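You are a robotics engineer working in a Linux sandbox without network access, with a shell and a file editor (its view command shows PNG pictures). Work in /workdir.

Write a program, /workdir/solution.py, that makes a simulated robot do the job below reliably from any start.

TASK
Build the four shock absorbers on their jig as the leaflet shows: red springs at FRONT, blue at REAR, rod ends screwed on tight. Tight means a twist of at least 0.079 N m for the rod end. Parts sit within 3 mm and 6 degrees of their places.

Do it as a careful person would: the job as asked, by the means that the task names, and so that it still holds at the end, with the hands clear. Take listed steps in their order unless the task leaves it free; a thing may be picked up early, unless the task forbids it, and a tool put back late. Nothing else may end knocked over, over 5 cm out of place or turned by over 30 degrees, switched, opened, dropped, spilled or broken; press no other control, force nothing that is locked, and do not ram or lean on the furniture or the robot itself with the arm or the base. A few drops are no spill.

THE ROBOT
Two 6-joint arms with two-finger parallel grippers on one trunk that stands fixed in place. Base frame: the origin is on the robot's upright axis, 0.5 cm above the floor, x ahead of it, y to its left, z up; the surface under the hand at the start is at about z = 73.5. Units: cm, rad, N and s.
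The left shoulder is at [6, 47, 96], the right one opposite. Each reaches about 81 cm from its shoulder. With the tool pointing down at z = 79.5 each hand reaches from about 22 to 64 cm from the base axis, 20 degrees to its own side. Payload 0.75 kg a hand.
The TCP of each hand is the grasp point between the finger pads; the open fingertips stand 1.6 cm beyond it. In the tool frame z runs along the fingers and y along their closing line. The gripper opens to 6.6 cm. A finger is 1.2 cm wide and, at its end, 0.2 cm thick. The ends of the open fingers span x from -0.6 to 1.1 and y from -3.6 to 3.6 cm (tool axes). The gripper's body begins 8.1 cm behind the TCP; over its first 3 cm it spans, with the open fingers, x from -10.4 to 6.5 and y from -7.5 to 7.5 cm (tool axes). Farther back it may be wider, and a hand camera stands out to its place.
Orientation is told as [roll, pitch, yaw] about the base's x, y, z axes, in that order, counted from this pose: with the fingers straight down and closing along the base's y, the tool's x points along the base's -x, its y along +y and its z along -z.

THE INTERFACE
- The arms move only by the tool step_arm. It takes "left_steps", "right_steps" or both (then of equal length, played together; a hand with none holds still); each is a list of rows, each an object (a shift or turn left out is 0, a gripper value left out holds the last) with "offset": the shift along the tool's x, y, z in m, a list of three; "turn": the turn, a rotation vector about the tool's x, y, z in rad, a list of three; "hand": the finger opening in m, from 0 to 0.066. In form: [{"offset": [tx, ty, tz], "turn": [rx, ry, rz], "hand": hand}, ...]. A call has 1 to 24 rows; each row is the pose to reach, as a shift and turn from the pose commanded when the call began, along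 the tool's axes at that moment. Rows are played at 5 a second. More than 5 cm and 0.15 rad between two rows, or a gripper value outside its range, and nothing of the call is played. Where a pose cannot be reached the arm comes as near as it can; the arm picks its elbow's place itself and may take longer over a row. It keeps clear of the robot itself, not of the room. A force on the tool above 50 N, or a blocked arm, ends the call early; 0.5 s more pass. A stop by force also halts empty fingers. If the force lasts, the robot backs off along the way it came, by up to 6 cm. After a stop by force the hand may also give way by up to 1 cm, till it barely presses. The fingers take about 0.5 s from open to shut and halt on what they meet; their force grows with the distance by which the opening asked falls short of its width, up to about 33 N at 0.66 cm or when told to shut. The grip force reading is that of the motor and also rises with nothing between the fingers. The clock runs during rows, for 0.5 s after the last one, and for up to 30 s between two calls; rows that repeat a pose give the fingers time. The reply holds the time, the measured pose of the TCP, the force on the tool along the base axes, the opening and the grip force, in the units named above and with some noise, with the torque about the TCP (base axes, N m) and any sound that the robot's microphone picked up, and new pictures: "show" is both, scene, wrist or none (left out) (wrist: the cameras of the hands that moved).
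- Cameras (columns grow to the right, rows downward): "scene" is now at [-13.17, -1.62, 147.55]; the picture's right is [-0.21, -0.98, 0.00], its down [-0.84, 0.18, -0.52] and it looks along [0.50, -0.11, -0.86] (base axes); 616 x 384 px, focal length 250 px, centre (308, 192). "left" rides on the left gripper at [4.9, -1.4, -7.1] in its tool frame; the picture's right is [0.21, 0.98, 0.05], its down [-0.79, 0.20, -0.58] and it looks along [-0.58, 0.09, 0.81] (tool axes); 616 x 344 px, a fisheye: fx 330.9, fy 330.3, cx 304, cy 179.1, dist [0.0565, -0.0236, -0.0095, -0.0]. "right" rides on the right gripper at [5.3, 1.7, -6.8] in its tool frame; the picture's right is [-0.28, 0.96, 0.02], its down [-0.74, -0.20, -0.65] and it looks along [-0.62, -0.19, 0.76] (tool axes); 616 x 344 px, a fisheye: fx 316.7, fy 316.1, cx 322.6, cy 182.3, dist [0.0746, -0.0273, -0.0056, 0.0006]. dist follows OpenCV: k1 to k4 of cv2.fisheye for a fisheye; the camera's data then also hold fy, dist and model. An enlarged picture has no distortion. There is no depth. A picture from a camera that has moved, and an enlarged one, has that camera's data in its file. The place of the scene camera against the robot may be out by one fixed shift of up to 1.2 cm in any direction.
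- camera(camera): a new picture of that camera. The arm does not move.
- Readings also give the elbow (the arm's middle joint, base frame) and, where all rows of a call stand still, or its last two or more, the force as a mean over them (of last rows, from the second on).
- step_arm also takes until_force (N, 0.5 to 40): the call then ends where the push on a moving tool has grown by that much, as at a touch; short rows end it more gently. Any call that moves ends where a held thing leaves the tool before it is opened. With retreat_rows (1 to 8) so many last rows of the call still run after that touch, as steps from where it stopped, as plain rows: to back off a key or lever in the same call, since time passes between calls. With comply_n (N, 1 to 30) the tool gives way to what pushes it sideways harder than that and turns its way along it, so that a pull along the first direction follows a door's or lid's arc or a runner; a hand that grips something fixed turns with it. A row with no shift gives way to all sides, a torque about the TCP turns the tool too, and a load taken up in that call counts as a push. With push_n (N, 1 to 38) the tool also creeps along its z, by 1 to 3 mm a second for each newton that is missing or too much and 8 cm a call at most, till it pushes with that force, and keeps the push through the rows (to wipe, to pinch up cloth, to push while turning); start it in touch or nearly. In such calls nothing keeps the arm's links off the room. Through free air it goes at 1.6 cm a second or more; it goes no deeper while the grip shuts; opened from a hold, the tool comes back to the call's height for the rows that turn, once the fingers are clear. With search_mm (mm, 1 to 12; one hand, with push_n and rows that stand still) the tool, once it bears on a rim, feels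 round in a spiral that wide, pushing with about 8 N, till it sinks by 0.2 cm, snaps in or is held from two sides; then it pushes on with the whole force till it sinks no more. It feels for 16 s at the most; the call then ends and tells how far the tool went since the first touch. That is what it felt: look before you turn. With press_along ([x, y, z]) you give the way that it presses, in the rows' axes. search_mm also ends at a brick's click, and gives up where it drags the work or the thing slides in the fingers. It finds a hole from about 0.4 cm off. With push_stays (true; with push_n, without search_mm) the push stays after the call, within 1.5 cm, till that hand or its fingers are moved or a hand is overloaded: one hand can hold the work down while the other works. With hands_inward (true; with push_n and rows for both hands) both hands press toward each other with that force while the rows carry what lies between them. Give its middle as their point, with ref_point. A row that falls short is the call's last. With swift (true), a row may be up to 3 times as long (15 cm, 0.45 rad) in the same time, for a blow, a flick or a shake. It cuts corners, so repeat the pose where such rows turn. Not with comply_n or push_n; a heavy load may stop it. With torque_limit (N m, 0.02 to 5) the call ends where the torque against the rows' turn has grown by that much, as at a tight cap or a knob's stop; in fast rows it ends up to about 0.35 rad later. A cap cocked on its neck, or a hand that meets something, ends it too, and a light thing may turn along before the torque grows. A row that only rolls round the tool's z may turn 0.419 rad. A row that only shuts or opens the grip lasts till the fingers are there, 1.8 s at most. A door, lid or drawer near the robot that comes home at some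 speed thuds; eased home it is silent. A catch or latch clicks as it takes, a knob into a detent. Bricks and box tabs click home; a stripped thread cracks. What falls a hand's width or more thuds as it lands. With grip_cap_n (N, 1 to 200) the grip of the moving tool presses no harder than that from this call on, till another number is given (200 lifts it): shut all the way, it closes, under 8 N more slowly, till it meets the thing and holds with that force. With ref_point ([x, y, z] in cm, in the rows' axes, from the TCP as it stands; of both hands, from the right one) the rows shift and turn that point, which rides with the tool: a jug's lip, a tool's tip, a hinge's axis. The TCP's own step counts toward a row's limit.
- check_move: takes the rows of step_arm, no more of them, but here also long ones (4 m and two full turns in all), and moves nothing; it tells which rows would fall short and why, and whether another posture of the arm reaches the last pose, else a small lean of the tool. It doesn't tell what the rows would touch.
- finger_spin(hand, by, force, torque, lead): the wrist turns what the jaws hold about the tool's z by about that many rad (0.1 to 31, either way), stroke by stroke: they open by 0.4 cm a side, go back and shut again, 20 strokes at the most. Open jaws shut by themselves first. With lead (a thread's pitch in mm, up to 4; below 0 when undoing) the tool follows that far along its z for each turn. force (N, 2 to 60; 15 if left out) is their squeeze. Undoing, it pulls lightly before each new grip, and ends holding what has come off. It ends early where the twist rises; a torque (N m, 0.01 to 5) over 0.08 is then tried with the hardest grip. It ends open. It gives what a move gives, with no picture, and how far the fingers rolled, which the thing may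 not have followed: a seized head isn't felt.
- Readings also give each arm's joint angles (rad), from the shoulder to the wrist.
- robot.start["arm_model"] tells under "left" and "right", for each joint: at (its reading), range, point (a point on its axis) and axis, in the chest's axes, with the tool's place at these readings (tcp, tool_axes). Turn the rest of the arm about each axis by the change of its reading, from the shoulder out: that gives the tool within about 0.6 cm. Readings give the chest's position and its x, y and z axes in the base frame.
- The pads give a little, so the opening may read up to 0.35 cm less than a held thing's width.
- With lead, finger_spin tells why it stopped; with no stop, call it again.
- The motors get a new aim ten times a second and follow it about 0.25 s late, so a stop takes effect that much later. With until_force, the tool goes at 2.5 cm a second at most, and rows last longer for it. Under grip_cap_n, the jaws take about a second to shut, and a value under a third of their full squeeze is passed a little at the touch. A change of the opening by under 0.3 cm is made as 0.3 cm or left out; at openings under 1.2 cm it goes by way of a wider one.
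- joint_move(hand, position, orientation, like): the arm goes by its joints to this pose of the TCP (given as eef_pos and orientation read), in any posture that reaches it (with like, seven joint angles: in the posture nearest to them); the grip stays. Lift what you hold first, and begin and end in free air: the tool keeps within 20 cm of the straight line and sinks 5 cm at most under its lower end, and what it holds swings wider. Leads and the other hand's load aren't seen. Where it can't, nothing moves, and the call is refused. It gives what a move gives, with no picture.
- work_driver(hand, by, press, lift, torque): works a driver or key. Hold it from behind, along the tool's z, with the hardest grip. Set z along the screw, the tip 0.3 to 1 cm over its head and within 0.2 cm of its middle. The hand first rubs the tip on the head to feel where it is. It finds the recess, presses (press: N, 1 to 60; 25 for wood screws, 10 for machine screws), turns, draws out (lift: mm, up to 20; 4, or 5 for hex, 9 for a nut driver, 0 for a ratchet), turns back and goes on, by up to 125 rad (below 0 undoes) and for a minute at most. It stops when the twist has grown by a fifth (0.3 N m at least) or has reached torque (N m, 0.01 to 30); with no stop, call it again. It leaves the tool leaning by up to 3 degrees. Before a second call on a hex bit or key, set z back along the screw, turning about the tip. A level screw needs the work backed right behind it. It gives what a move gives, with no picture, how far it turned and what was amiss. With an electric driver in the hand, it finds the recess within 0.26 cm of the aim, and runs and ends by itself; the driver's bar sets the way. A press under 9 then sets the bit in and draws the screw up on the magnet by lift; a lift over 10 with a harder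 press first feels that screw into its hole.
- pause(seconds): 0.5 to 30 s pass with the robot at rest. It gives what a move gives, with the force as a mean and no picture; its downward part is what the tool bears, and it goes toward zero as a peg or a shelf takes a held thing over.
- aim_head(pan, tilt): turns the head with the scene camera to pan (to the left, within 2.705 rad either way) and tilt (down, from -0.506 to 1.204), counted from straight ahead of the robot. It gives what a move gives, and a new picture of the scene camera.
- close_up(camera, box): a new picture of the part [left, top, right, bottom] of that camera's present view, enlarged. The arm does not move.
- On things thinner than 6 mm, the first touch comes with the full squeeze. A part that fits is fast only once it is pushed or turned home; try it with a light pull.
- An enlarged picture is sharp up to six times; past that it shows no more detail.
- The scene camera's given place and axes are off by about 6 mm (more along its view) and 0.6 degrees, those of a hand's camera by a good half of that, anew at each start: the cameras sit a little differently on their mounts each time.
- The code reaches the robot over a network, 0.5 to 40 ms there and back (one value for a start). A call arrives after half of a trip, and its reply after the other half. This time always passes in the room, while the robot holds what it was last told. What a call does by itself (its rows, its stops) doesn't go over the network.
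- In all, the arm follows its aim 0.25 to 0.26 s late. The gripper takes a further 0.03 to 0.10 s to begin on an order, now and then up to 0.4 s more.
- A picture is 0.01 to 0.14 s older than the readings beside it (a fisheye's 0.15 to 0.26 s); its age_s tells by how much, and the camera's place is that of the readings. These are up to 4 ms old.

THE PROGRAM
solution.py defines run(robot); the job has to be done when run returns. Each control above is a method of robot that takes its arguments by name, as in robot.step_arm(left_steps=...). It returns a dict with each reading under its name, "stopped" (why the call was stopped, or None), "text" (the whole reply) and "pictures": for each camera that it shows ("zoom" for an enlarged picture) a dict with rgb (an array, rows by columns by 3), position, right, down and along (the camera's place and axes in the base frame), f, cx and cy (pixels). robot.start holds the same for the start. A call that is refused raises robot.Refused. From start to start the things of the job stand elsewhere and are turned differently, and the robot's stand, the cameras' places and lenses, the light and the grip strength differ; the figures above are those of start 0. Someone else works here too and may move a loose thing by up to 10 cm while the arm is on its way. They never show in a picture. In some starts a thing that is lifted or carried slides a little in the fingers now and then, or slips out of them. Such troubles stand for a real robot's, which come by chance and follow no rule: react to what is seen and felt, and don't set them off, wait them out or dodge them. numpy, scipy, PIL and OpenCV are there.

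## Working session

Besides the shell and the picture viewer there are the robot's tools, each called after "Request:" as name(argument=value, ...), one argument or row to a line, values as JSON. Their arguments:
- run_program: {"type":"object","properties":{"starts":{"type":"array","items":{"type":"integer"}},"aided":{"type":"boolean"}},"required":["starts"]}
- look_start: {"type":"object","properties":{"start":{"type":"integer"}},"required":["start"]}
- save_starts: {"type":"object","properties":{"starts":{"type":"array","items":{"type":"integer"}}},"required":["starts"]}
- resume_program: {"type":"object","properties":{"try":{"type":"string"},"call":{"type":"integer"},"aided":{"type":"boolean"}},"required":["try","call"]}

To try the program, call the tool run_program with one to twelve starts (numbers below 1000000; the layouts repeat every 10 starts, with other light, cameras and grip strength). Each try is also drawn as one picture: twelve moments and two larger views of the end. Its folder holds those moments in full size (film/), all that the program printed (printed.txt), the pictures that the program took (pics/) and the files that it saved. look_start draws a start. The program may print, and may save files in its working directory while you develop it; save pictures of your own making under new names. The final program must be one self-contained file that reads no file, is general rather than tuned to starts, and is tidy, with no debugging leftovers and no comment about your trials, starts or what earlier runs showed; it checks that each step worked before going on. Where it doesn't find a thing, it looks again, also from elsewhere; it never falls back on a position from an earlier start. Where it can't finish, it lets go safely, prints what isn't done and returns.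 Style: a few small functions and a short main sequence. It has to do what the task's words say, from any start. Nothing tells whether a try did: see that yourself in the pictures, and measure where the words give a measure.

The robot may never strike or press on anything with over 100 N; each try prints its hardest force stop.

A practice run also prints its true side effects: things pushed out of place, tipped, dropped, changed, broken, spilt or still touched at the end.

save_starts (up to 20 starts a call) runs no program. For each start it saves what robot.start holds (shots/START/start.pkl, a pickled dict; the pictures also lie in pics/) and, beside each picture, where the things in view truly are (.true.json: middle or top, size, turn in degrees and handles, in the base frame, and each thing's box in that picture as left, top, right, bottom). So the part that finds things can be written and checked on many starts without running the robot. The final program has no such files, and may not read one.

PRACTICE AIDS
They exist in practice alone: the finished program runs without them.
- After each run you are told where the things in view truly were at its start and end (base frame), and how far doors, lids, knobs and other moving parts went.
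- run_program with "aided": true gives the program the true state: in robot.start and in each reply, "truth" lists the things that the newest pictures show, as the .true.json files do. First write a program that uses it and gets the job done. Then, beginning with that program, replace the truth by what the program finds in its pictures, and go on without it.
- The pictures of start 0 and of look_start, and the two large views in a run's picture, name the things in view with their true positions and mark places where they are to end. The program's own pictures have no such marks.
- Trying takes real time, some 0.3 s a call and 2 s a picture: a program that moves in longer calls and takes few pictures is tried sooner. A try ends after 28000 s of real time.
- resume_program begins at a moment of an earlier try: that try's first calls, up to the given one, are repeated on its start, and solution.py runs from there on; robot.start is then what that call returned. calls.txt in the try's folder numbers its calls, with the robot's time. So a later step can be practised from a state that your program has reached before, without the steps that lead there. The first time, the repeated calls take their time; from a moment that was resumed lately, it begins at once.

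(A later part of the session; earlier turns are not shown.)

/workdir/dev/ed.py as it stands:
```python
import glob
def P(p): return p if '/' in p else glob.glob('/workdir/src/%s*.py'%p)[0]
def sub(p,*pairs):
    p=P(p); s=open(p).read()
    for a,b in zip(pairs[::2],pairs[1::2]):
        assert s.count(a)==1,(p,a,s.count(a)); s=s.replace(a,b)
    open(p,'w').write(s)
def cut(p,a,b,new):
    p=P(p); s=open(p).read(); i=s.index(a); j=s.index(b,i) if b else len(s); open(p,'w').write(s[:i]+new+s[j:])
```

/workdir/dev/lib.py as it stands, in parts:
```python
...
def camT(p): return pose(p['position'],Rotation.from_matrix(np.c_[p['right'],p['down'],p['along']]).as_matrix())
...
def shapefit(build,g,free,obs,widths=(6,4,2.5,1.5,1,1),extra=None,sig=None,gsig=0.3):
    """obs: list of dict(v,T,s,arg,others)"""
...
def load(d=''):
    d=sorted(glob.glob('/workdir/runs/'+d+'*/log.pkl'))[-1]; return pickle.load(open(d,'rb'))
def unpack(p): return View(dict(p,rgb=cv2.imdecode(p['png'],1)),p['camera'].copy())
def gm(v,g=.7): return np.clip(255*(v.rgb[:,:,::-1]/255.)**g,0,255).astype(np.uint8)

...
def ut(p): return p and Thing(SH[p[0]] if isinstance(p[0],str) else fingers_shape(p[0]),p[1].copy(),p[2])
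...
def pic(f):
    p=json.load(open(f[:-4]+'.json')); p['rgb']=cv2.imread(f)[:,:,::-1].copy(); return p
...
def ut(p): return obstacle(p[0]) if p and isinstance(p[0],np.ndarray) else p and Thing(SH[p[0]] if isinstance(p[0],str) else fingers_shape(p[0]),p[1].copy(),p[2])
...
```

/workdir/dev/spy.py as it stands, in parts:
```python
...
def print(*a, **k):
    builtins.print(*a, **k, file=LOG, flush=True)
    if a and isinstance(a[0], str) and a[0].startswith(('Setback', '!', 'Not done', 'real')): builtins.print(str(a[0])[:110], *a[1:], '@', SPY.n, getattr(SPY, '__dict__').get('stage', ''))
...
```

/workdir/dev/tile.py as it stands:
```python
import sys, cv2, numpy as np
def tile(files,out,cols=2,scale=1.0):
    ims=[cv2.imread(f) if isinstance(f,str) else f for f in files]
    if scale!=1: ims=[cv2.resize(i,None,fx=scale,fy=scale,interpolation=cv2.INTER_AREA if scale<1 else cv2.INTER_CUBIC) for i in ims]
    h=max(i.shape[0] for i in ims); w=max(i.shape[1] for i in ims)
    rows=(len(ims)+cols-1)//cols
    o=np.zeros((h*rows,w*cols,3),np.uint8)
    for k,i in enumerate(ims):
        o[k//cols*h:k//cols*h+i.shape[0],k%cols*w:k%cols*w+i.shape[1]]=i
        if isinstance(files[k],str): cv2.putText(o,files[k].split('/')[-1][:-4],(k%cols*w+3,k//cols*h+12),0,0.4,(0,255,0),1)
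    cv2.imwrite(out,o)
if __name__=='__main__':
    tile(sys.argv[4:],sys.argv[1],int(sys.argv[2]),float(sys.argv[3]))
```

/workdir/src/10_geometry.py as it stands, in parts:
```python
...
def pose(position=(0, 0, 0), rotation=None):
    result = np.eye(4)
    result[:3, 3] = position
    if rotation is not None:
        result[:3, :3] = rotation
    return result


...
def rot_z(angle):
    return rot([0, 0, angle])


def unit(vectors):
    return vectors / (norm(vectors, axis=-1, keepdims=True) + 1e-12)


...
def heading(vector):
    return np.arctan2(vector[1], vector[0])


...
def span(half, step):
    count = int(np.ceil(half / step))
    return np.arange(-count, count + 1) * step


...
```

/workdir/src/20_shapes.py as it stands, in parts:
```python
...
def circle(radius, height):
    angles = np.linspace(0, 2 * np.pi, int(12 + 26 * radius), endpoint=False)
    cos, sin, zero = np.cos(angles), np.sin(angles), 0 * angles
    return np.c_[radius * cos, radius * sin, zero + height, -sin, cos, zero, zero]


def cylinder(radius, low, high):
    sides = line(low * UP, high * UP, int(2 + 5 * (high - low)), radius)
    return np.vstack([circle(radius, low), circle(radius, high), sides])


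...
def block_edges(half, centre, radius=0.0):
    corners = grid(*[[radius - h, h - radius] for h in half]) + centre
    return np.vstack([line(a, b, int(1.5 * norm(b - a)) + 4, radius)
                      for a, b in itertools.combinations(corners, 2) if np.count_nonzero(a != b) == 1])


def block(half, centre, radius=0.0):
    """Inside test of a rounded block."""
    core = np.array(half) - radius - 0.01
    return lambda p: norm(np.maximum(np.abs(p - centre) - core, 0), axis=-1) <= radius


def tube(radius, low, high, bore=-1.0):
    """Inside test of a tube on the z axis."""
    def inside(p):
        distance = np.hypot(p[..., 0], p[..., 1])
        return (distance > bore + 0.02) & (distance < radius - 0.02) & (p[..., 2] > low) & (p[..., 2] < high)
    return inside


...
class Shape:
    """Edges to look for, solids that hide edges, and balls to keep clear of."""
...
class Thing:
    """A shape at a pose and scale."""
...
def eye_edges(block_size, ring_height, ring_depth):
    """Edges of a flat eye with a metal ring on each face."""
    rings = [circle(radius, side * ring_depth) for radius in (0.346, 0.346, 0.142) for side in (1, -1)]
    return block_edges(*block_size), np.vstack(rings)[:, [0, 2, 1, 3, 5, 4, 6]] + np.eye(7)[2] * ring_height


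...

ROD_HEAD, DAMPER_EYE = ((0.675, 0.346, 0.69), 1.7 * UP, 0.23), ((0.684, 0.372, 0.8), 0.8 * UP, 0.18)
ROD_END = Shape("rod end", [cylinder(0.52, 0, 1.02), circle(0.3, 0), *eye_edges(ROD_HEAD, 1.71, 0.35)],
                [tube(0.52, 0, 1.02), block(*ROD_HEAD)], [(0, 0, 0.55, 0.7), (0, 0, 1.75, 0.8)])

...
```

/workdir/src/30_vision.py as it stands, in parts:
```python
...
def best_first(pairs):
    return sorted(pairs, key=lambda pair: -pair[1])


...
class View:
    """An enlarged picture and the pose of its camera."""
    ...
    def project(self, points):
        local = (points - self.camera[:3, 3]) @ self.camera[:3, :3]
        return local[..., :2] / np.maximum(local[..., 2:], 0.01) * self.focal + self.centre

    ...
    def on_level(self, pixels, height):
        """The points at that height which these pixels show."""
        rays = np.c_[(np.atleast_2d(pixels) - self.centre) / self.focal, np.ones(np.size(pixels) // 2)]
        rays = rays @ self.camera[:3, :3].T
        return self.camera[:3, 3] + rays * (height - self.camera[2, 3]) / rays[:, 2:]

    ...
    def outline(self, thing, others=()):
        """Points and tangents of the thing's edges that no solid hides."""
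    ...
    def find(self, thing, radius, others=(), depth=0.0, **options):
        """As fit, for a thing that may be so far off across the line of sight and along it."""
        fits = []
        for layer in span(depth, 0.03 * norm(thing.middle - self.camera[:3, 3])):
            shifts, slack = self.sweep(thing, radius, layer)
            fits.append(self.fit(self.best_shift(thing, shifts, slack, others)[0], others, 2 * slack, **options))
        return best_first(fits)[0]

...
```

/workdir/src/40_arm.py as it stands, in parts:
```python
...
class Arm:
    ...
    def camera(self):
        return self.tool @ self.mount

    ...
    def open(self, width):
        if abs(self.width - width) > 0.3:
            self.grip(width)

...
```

View /workdir/dev/a.png

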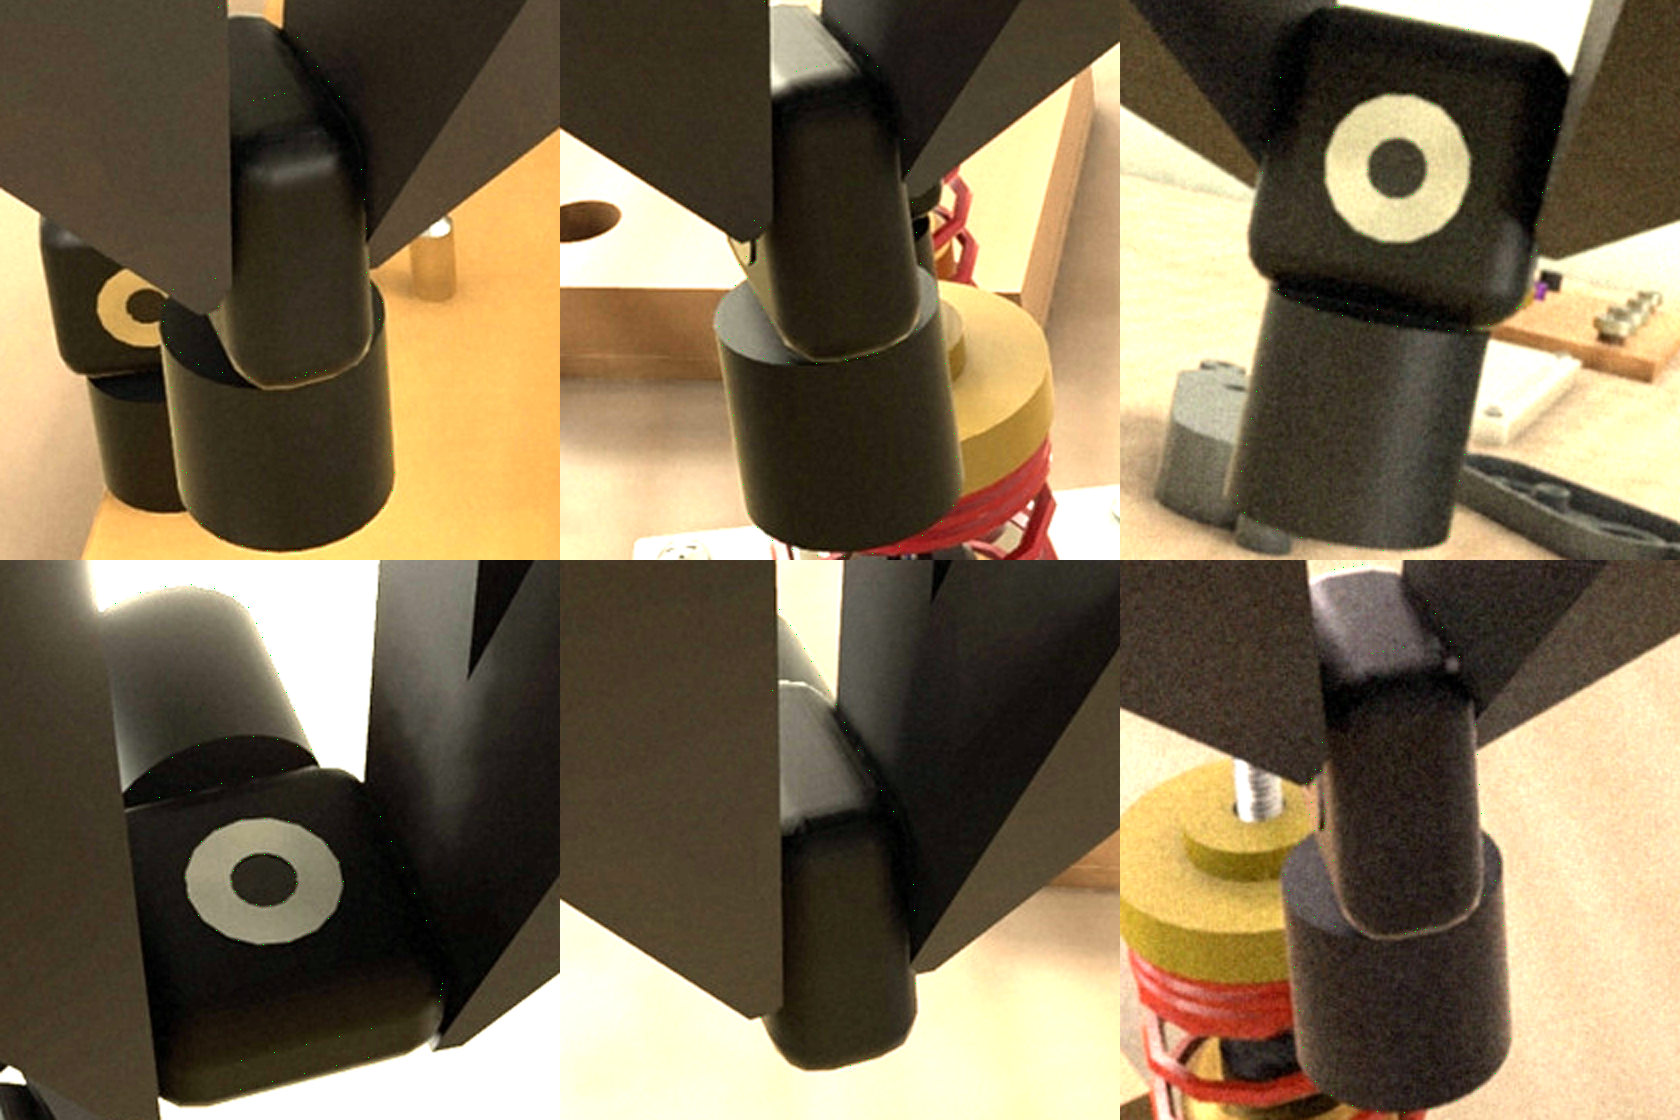

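```bash
cd /workdir/dev; cat >> lib.py <<'EOF'
def raw(run,call):
    import os
    d=sorted(glob.glob('/workdir/runs/'+run+'*'))[-1]
    fs=sorted((f for f in glob.glob(d+'/pics/*_zoom.png')),key=lambda f:int(os.path.basename(f).split('_')[0]))
    cs=[int(l.split()[0]) for l in open(d+'/calls.txt') if 'close_up' in l]; p=pic(dict(zip(cs[::-1],fs[::-1]))[call]); return View(p,camT(p))
def big(v,things,others=(),crop=280,k=2,g=.55):
    U=np.vstack([v.project(v.outline(t,others)[0]) for t in things]); c=np.clip((U.min(0)+U.max(0))/2,crop/2,v.size-crop/2); o=(c-crop/2).astype(int)
    im=cv2.resize(gm(v,g)[o[1]:o[1]+crop,o[0]:o[0]+crop],None,fx=k,fy=k,interpolation=cv2.INTER_CUBIC)
    for u in (U-o+.5)*k-.5: cv2.circle(im,tuple(np.round(u).astype(int).tolist()),1,(0,255,0),-1)
    return im[::-1,::-1].copy() if v.camera[2,1]>0 else im
EOF
timeout 280 python3 - <<'EOF'
from lib import *
print(open('/workdir/runs/032_start3/log.txt').readline())
ims=[]
for call in (1609,1613,1618,1630):
    v=raw('032_start3',call); ray=v.camera[:3,2]; res=[]
    for d in np.arange(7,17,.4):
        c=v.camera[:3,3]+ray*d; best=[]
        for yaw in span(.3,.15):
            t=Thing(ROD_END,pose(c-1.1*UP,rot_z(heading(ray)+yaw)),.935)
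            best.append(v.find(t,1.2,sigma=(.05,.05,.05,.01,.01,.1),centre=t.middle))
        f,s=best_first(best)[0]; res.append((f,s))
    print(call,' '.join('%.1f:%.2f'%(norm(f.middle-v.camera[:3,3]),s) for f,s in res))
    f,s=best_first(res)[0]; print('  ',f.middle,v.camera[:3,3]); ims.append(big(v,[f],crop=330,k=1.4))
tile(ims,'a.png',4)
EOF
```

```text
jig [46.79 -2.49 74.96] 0.938 [6, 6] 0.39

1609 7.2:0.31 7.5:0.24 7.9:0.31 8.4:0.22 8.7:0.31 9.1:0.27 9.5:0.30 9.9:0.28 10.4:0.29 10.8:0.24 11.2:0.23 11.6:0.22 12.0:0.18 12.4:0.15 12.8:0.17 13.2:0.17 13.5:0.16 13.9:0.18 14.3:0.15 14.7:0.20 15.1:0.20 15.5:0.18 15.9:0.15 16.3:0.13 16.7:0.00
   [ 29.025 -19.273  83.314] [ 28.35 -13.8   87.99]
1613 7.1:0.30 7.6:0.38 8.1:0.37 8.4:0.29 8.9:0.46 9.2:0.48 9.6:0.51 10.1:0.51 10.3:0.42 10.8:0.33 11.2:0.31 11.5:0.29 12.0:0.27 12.3:0.30 12.8:0.29 13.2:0.31 13.6:0.25 13.9:0.23 14.3:0.24 14.7:0.23 15.3:0.21 15.4:0.21 15.9:0.26 16.4:0.22 16.7:0.23
   [ 30.257 -24.089  78.065] [ 29.09 -15.55  83.31]
1618 7.1:0.39 7.6:0.37 8.1:0.45 8.5:0.47 8.8:0.43 9.2:0.50 9.7:0.36 9.9:0.39 10.3:0.39 10.7:0.41 11.1:0.34 11.4:0.33 11.8:0.33 12.2:0.33 12.8:0.55 13.1:0.53 13.5:0.54 13.9:0.53 14.3:0.54 14.8:0.54 15.1:0.53 15.6:0.54 15.9:0.55 16.3:0.53 16.8:0.52
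   [ 29.923 -27.299  78.566] [ 29.35 -16.2   84.83]
1630 7.1:0.46 7.5:0.39 7.9:0.42 8.3:0.43 8.7:0.43 9.0:0.45 9.4:0.41 9.8:0.45 10.2:0.45 10.6:0.45 11.2:0.43 11.3:0.48 11.9:0.41 12.3:0.43 12.6:0.42 13.2:0.43 13.5:0.42 14.0:0.39 14.1:0.47 14.5:0.47 14.7:0.45 15.1:0.46 15.5:0.46 16.4:0.45 16.8:0.43
   [46.969  1.678 86.516] [42.67 -6.87 92.54]
```

View /workdir/dev/a.png

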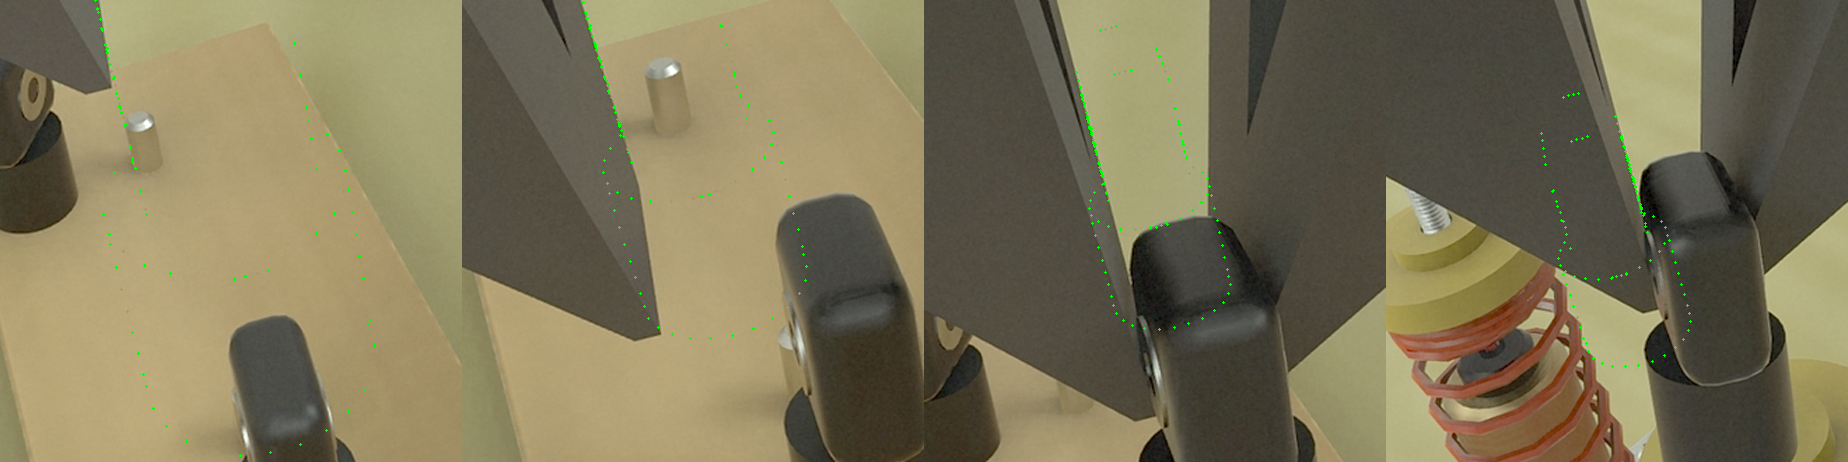

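```bash
cd /workdir/dev; cat > t_rod.py <<'EOF'
from lib import *
O=pickle.load(open('rodobs.pkl','rb'))
def build(g,arg=None):
    r,h,a,b,c,z,rad,rz,rd,r1,r2=g
    head=((a,b,c),z*UP,rad)
    rings=[circle(radius, side * rd) for radius in (r1, r1, r2) for side in (1, -1)]
    return Shape('rod end',[cylinder(r,0,h),circle(.3,0),block_edges(*head),np.vstack(rings)[:, [0, 2, 1, 3, 5, 4, 6]] + np.eye(7)[2] * rz],[tube(r,0,h),block(*head),block((.4,rd+.03,.4),rz*UP)],[(0,0,0,1)])
g0=np.array([.52,1.02,.675,.346,.69,1.7,.23,1.71,.35,.346,.142])
import functools
_circle=circle
def circle(radius,height):
    angles = np.linspace(0, 2 * np.pi, 24, endpoint=False); cos, sin, zero = np.cos(angles), np.sin(angles), 0 * angles
    return np.c_[radius * cos, radius * sin, zero + height, -sin, cos, zero, zero]
import lib; lib.circle=circle
_line=line
lib.line=lambda a,b,n,r=0.0:_line(a,b,8,r)
for run in ('032_start0','032_start45','031_start9'):
    obs=[dict(v=unpack(r['view']),T=r['found'][1].copy(),s=r['found'][2],others=[ut(o) for o in r.get('others',())],r=r) for r in O if r['run']==run and r['share']>.58][:40]
    g=shapefit(build,g0,[0,1,2,3,4,5,6,7,8,10],obs,widths=(4,3,2,1.5,1),sig=[.3,.3,.3,.05,.05,.05],gsig=.05)
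    d=[norm(o['T'][:3,3]-o['v'].camera[:3,3])/norm(o['r']['found'][1][:3,3]-o['v'].camera[:3,3]) for o in obs]
    print(run,len(obs),g,'q',np.mean([o['q'] for o in obs]).round(2),'dist ratio',np.percentile(d,[10,50,90]))
print(g0)
EOF
timeout 280 python3 t_rod.py
```

```text
032_start0 40 [0.541 1.008 0.689 0.354 0.69  1.699 0.239 1.707 0.377 0.346 0.141] q 0.82 dist ratio [1.002 1.009 1.021]
032_start45 29 [0.539 1.015 0.686 0.352 0.703 1.704 0.264 1.709 0.378 0.346 0.141] q 0.8 dist ratio [1.003 1.011 1.027]
031_start9 15 [0.55  1.025 0.695 0.351 0.703 1.724 0.236 1.734 0.386 0.346 0.147] q 0.83 dist ratio [1.021 1.032 1.057]
[0.52  1.02  0.675 0.346 0.69  1.7   0.23  1.71  0.35  0.346 0.142]
```

```bash
cd /workdir/dev; python3 - <<'EOF'
from ed import *
sub('20','((0.675, 0.346, 0.69), 1.7 * UP, 0.23)','((0.688, 0.352, 0.697), 1.705 * UP, 0.245)',
'''[cylinder(0.52, 0, 1.02), circle(0.3, 0), *eye_edges(ROD_HEAD, 1.71, 0.35)],
                [tube(0.52, 0, 1.02), block(*ROD_HEAD)], [(0, 0, 0.55, 0.7), (0, 0, 1.75, 0.8)])''',
'''[cylinder(0.542, 0, 1.015), circle(0.3, 0), *eye_edges(ROD_HEAD, 1.71, 0.378)],
                [tube(0.542, 0, 1.015), block(*ROD_HEAD), block((0.4, 0.408, 0.4), 1.71 * UP)],
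                [(0, 0, 0.55, 0.7), (0, 0, 1.75, 0.8)])''')
EOF
ls -t *.py | head -40 | tr '\n' ' '; grep -l "survey(" *.py; timeout 250 python3 - <<'EOF'
from lib import *
ims=[]
for call in (1609,1613,1618,1630):
    v=raw('032_start3',call); ray=unit(v.on_level(v.size/2,0)[0]-v.camera[:3,3]); res=[]
    for d in np.arange(7.4,16,.4):
        c=v.camera[:3,3]+ray*d; best=[]
        for yaw in span(.3,.15):
            t=Thing(ROD_END,pose(c-1.1*UP,rot_z(heading(ray)+yaw)),.938)
            best.append(v.find(t,.6,sigma=(.05,.05,.05,.01,.01,.1),centre=t.middle))
        f,s=best_first(best)[0]; res.append((f,s))
    print(call,' '.join('%.1f:%.2f'%(norm(f.middle-v.camera[:3,3]),s) for f,s in res))
    f,s=best_first(res)[0]; print('  ',f.middle,v.camera[:3,3]); ims.append(big(v,[f],crop=330,k=1.4))
tile(ims,'a.png',4)
EOF
```

```text
t_rod.py lib.py p.py t_ex.py m6.py state.py sim.py m5.py spy.py t2.py t5.py t4.py t3.py v.py c.py t.py ed.py m7.py m4.py exp.py sf7.py sv2.py sv1.py mkpan2.py m3.py cal10.py cal9.py mkpan.py m2.py cal8.py cal7.py sf6.py cal6.py res.py m1.py sf5.py sf4.py cal5.py m_pan.py sf3.py sv2.py
1609 7.7:0.26 7.9:0.25 8.4:0.27 8.7:0.26 9.1:0.29 9.5:0.23 9.8:0.22 10.3:0.21 10.7:0.20 11.1:0.25 11.5:0.29 11.9:0.24 12.3:0.28 12.7:0.33 13.1:0.34 13.5:0.35 13.9:0.40 14.3:0.40 14.7:0.39 15.2:0.45 15.7:0.69 15.9:0.78
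   [ 29.506 -24.119  75.961] [ 28.35 -13.8   87.99]
1613 7.4:0.28 7.8:0.23 8.3:0.27 8.7:0.26 9.1:0.25 9.5:0.32 10.0:0.33 10.4:0.37 10.7:0.43 11.3:0.65 11.4:0.80 11.6:0.57 12.3:0.45 12.6:0.49 13.0:0.49 13.4:0.45 13.9:0.42 14.3:0.39 14.6:0.43 15.0:0.43 15.5:0.39 16.0:0.41
   [ 29.515 -24.253  75.896] [ 29.09 -15.55  83.31]
1618 7.5:0.30 7.9:0.30 8.2:0.36 8.8:0.46 9.3:0.59 9.4:0.66 9.9:0.53 10.2:0.54 10.7:0.49 11.1:0.44 11.5:0.44 11.8:0.43 12.2:0.42 12.6:0.41 13.1:0.40 13.5:0.44 13.8:0.44 14.3:0.40 14.7:0.39 15.1:0.38 15.5:0.39 15.8:0.38
   [ 29.538 -23.554  78.937] [ 29.35 -16.2   84.83]
1630 7.4:0.33 7.8:0.33 8.3:0.38 8.6:0.41 9.1:0.39 9.4:0.38 9.9:0.38 10.3:0.38 10.7:0.37 11.1:0.47 11.4:0.49 11.8:0.44 12.2:0.42 12.6:0.36 13.1:0.30 13.5:0.39 13.8:0.38 14.3:0.36 14.6:0.32 15.1:0.37 15.4:0.34 15.8:0.32
   [47.516  1.233 86.114] [42.67 -6.87 92.54]
```

View /workdir/dev/a.png

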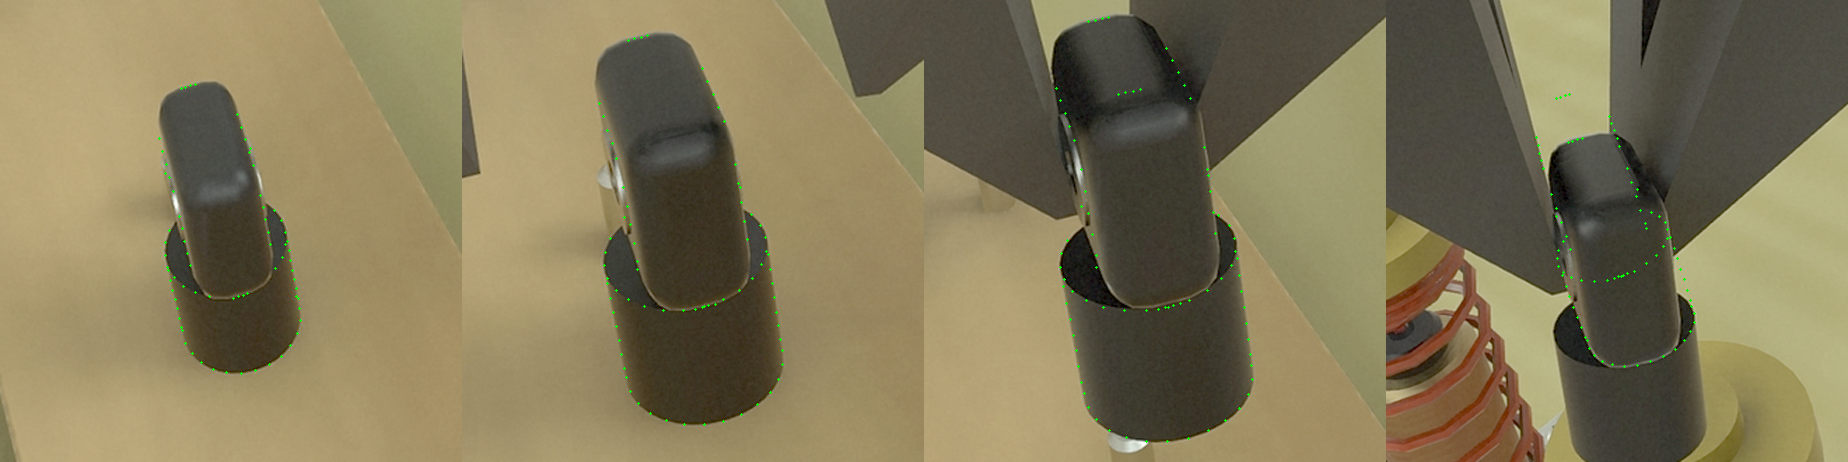

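```bash
cd /workdir/dev; ./lg 032_start3 "-- rod end 0 try 5" 40 | cut -c1-150; python3 - <<'EOF'
import cv2,glob
from tile import tile
tile([cv2.resize(cv2.imread(f)[60:300,150:470],None,fx=1.8,fy=1.8) for f in sorted(glob.glob('../runs/032_start3/film/*'))[9:]],'a.png',3)
EOF
```

```text
-- rod end 0 try 5 call 2269 t 2595
 plan right 0 inf 1.03
 hand over 2.0
 load moved [-0.06 0.12 0.04] 2.0 0.44 2276
Setback: the rod end is not where it was expected
 sigma=(1, 1, 1, 0.002, 0.002, 0.1), centre=thing.middle))
-- rod end 0 try 6 call 2280 t 2609
 plan right 0 inf 1.03
 hand over 1.68
 load moved [0.07 -0.07 -0.01] 3.0 0.5 2287
take left rod end [180. 26.] 1.85 [33.43 -0.15 90.33] off [-0.06 0.26 0.08] miss [0.03 0.05 -0.04] 0.54 q2 1.28 2295
 plan left 0 0.05 1.03
-- ready rod end 0 call 2298 t 2632
 load moved [0.21 0.01 -0.06] 14.0 0.46 2306
 l [0.12 0.01 1.41] 0.5 0.72 [-0. 0.] r [-0.29 -0.01 1.5] 0.6 0.94 [12. -3.] => [-0.24 0.07 1.5] err [0.45 -0.1 -0.08] 2309
 l [0.29 -0.02 0.27] 0.48 0.68 [0. -0.] r [-0.19 -0.22 0.38] 0.48 0.93 [13. -1.] => [-0.04 0.04 0.34] err [0.42 -0.09 -0.07] 2314
 peck [0.24 0.02 -0.18]
 wiggle [0.2 -0.02 -0.23]
 l [0.69 -0.09 -0.44] 0.47 0.62 [-1. 0.] r [0.48 -0.28 -0.29] 0.4 0.58 [-1. 0.] => [0.59 -0.07 -0.32] err [0.05 -0.05 0.03] 2318
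 l [0.56 -0.01 -0.36] 0.5 0.56 [-0. 0.] r [0.3 0. -0.35] 0.71 0.43 [10. -0.] => [0.33 0.04 -0.33] err [-0.1 0.06 0.72] 2323
 l [0.54 -0.33 0.36] 0.51 0.17 [0. -0.] r [-0.42 0.11 1.23] 0.59 0.23 [10. -2.] => [0.01 -0.03 0.19] err [-0.1 0.06 0.72] 2328
 peck [-0.01 -0.02 -0.56]
 l [-0.15 0. -0.33] 0.52 0.22 [-0. 0.] r [-0.35 0.17 0.49] 0.64 0.19 [10. -0.] => [-0.01 -0.02 -0.56] err [-0.1 0.06 0.72] 2331
 l [0.47 0.2 0.74] 0.47 0.2 [-0. -0.] r [-0.33 0.24 1.43] 0.79 0.2 [10. -2.] => [0. 0.02 0.35] err [-0.1 0.06 0.72] 2336
 peck [0.01 -0.08 -0.48]
 l [0.04 -0.05 -0.61] 0.5 0.18 [0. -0.] r [-0.38 0.1 0.59] 0.7 0.23 [11. -0.] => [0.01 -0.08 -0.48] err [-0.1 0.06 0.72] 2339
 l [0.67 -0.29 0.84] 0.49 0.18 [-0. 0.] r [-0.18 0.01 1.61] 0.43 0.21 [10. -1.] => [0.11 -0.08 0.55] err [-0.1 0.06 0.72] 2344
 peck [-0.15 0.05 -0.8]
 l [0.08 -0.07 -0.97] 0.5 0.19 [-0. 0.] r [-0.53 0.2 0.24] 0.58 0.21 [11. 0.] => [-0.15 0.05 -0.8] err [-0.1 0.06 0.72] 2347
 l [0.13 -0.41 0.63] 0.51 0.17 [-0. -0.] r [-0.56 0.21 1.12] 0.85 0.22 [10. -1.] => [-0.22 -0.03 0.07] err [-0.1 0.06 0.72] 2352
 l [-0.53 0.24 0.13] 0.48 0.13 [0. -0.] r [-0.33 0.46 1.37] 0.63 0.22 [10. -2.] => [-0.02 0.1 0.33] err [-0.1 0.06 0.72] 2356
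 peck [-0.1 0. -0.64]
 l [-0.02 -0.04 -0.6] 0.49 0.22 [0. -0.] r [-0.44 0.25 0.41] 0.78 0.22 [10. -0.] => [-0.1 0. -0.64] err [-0.1 0.06 0.72] 2359
 l [-0.7 0.27 0.38] 0.49 0.16 [0. -0.] r [-0.33 0.33 1.36] 0.82 0.22 [10. -2.] => [-0.09 -0.01 0.35] err [-0.1 0.06 0.72] 2362
 peck [-0.07 0.03 -0.51]
 l [-0.22 0.02 -0.22] 0.48 0.19 [0. -0.] r [-0.4 0.37 0.49] 0.78 0.22 [11. 0.] => [-0.07 0.03 -0.51] err [-0.1 0.06 0.72] 2365
 l [-0.4 0.08 0.02] 0.48 0.14 [-0. -0.] r [-0.46 0.12 1.12] 0.55 0.21 [10. -1.] => [-0.01 0.08 0.05] err [-0.1 0.06 0.72] 2370
 peck [-0.08 0.1 -0.72]
 l [0.29 -0.13 -1.26] 0.5 0.21 [0. -0.] r [-0.4 0.33 0.33] 0.68 0.22 [11. 0.] => [-0.08 0.1 -0.72] err [-0.1 0.06 0.72] 2373
 l [-0.91 0.24 0.87] 0.49 0.16 [0. -0.] r [-0.32 0.47 1.33] 0.68 0.21 [10. -2.] => [-0.06 0.06 0.32] err [-0.1 0.06 0.72] 2377
```

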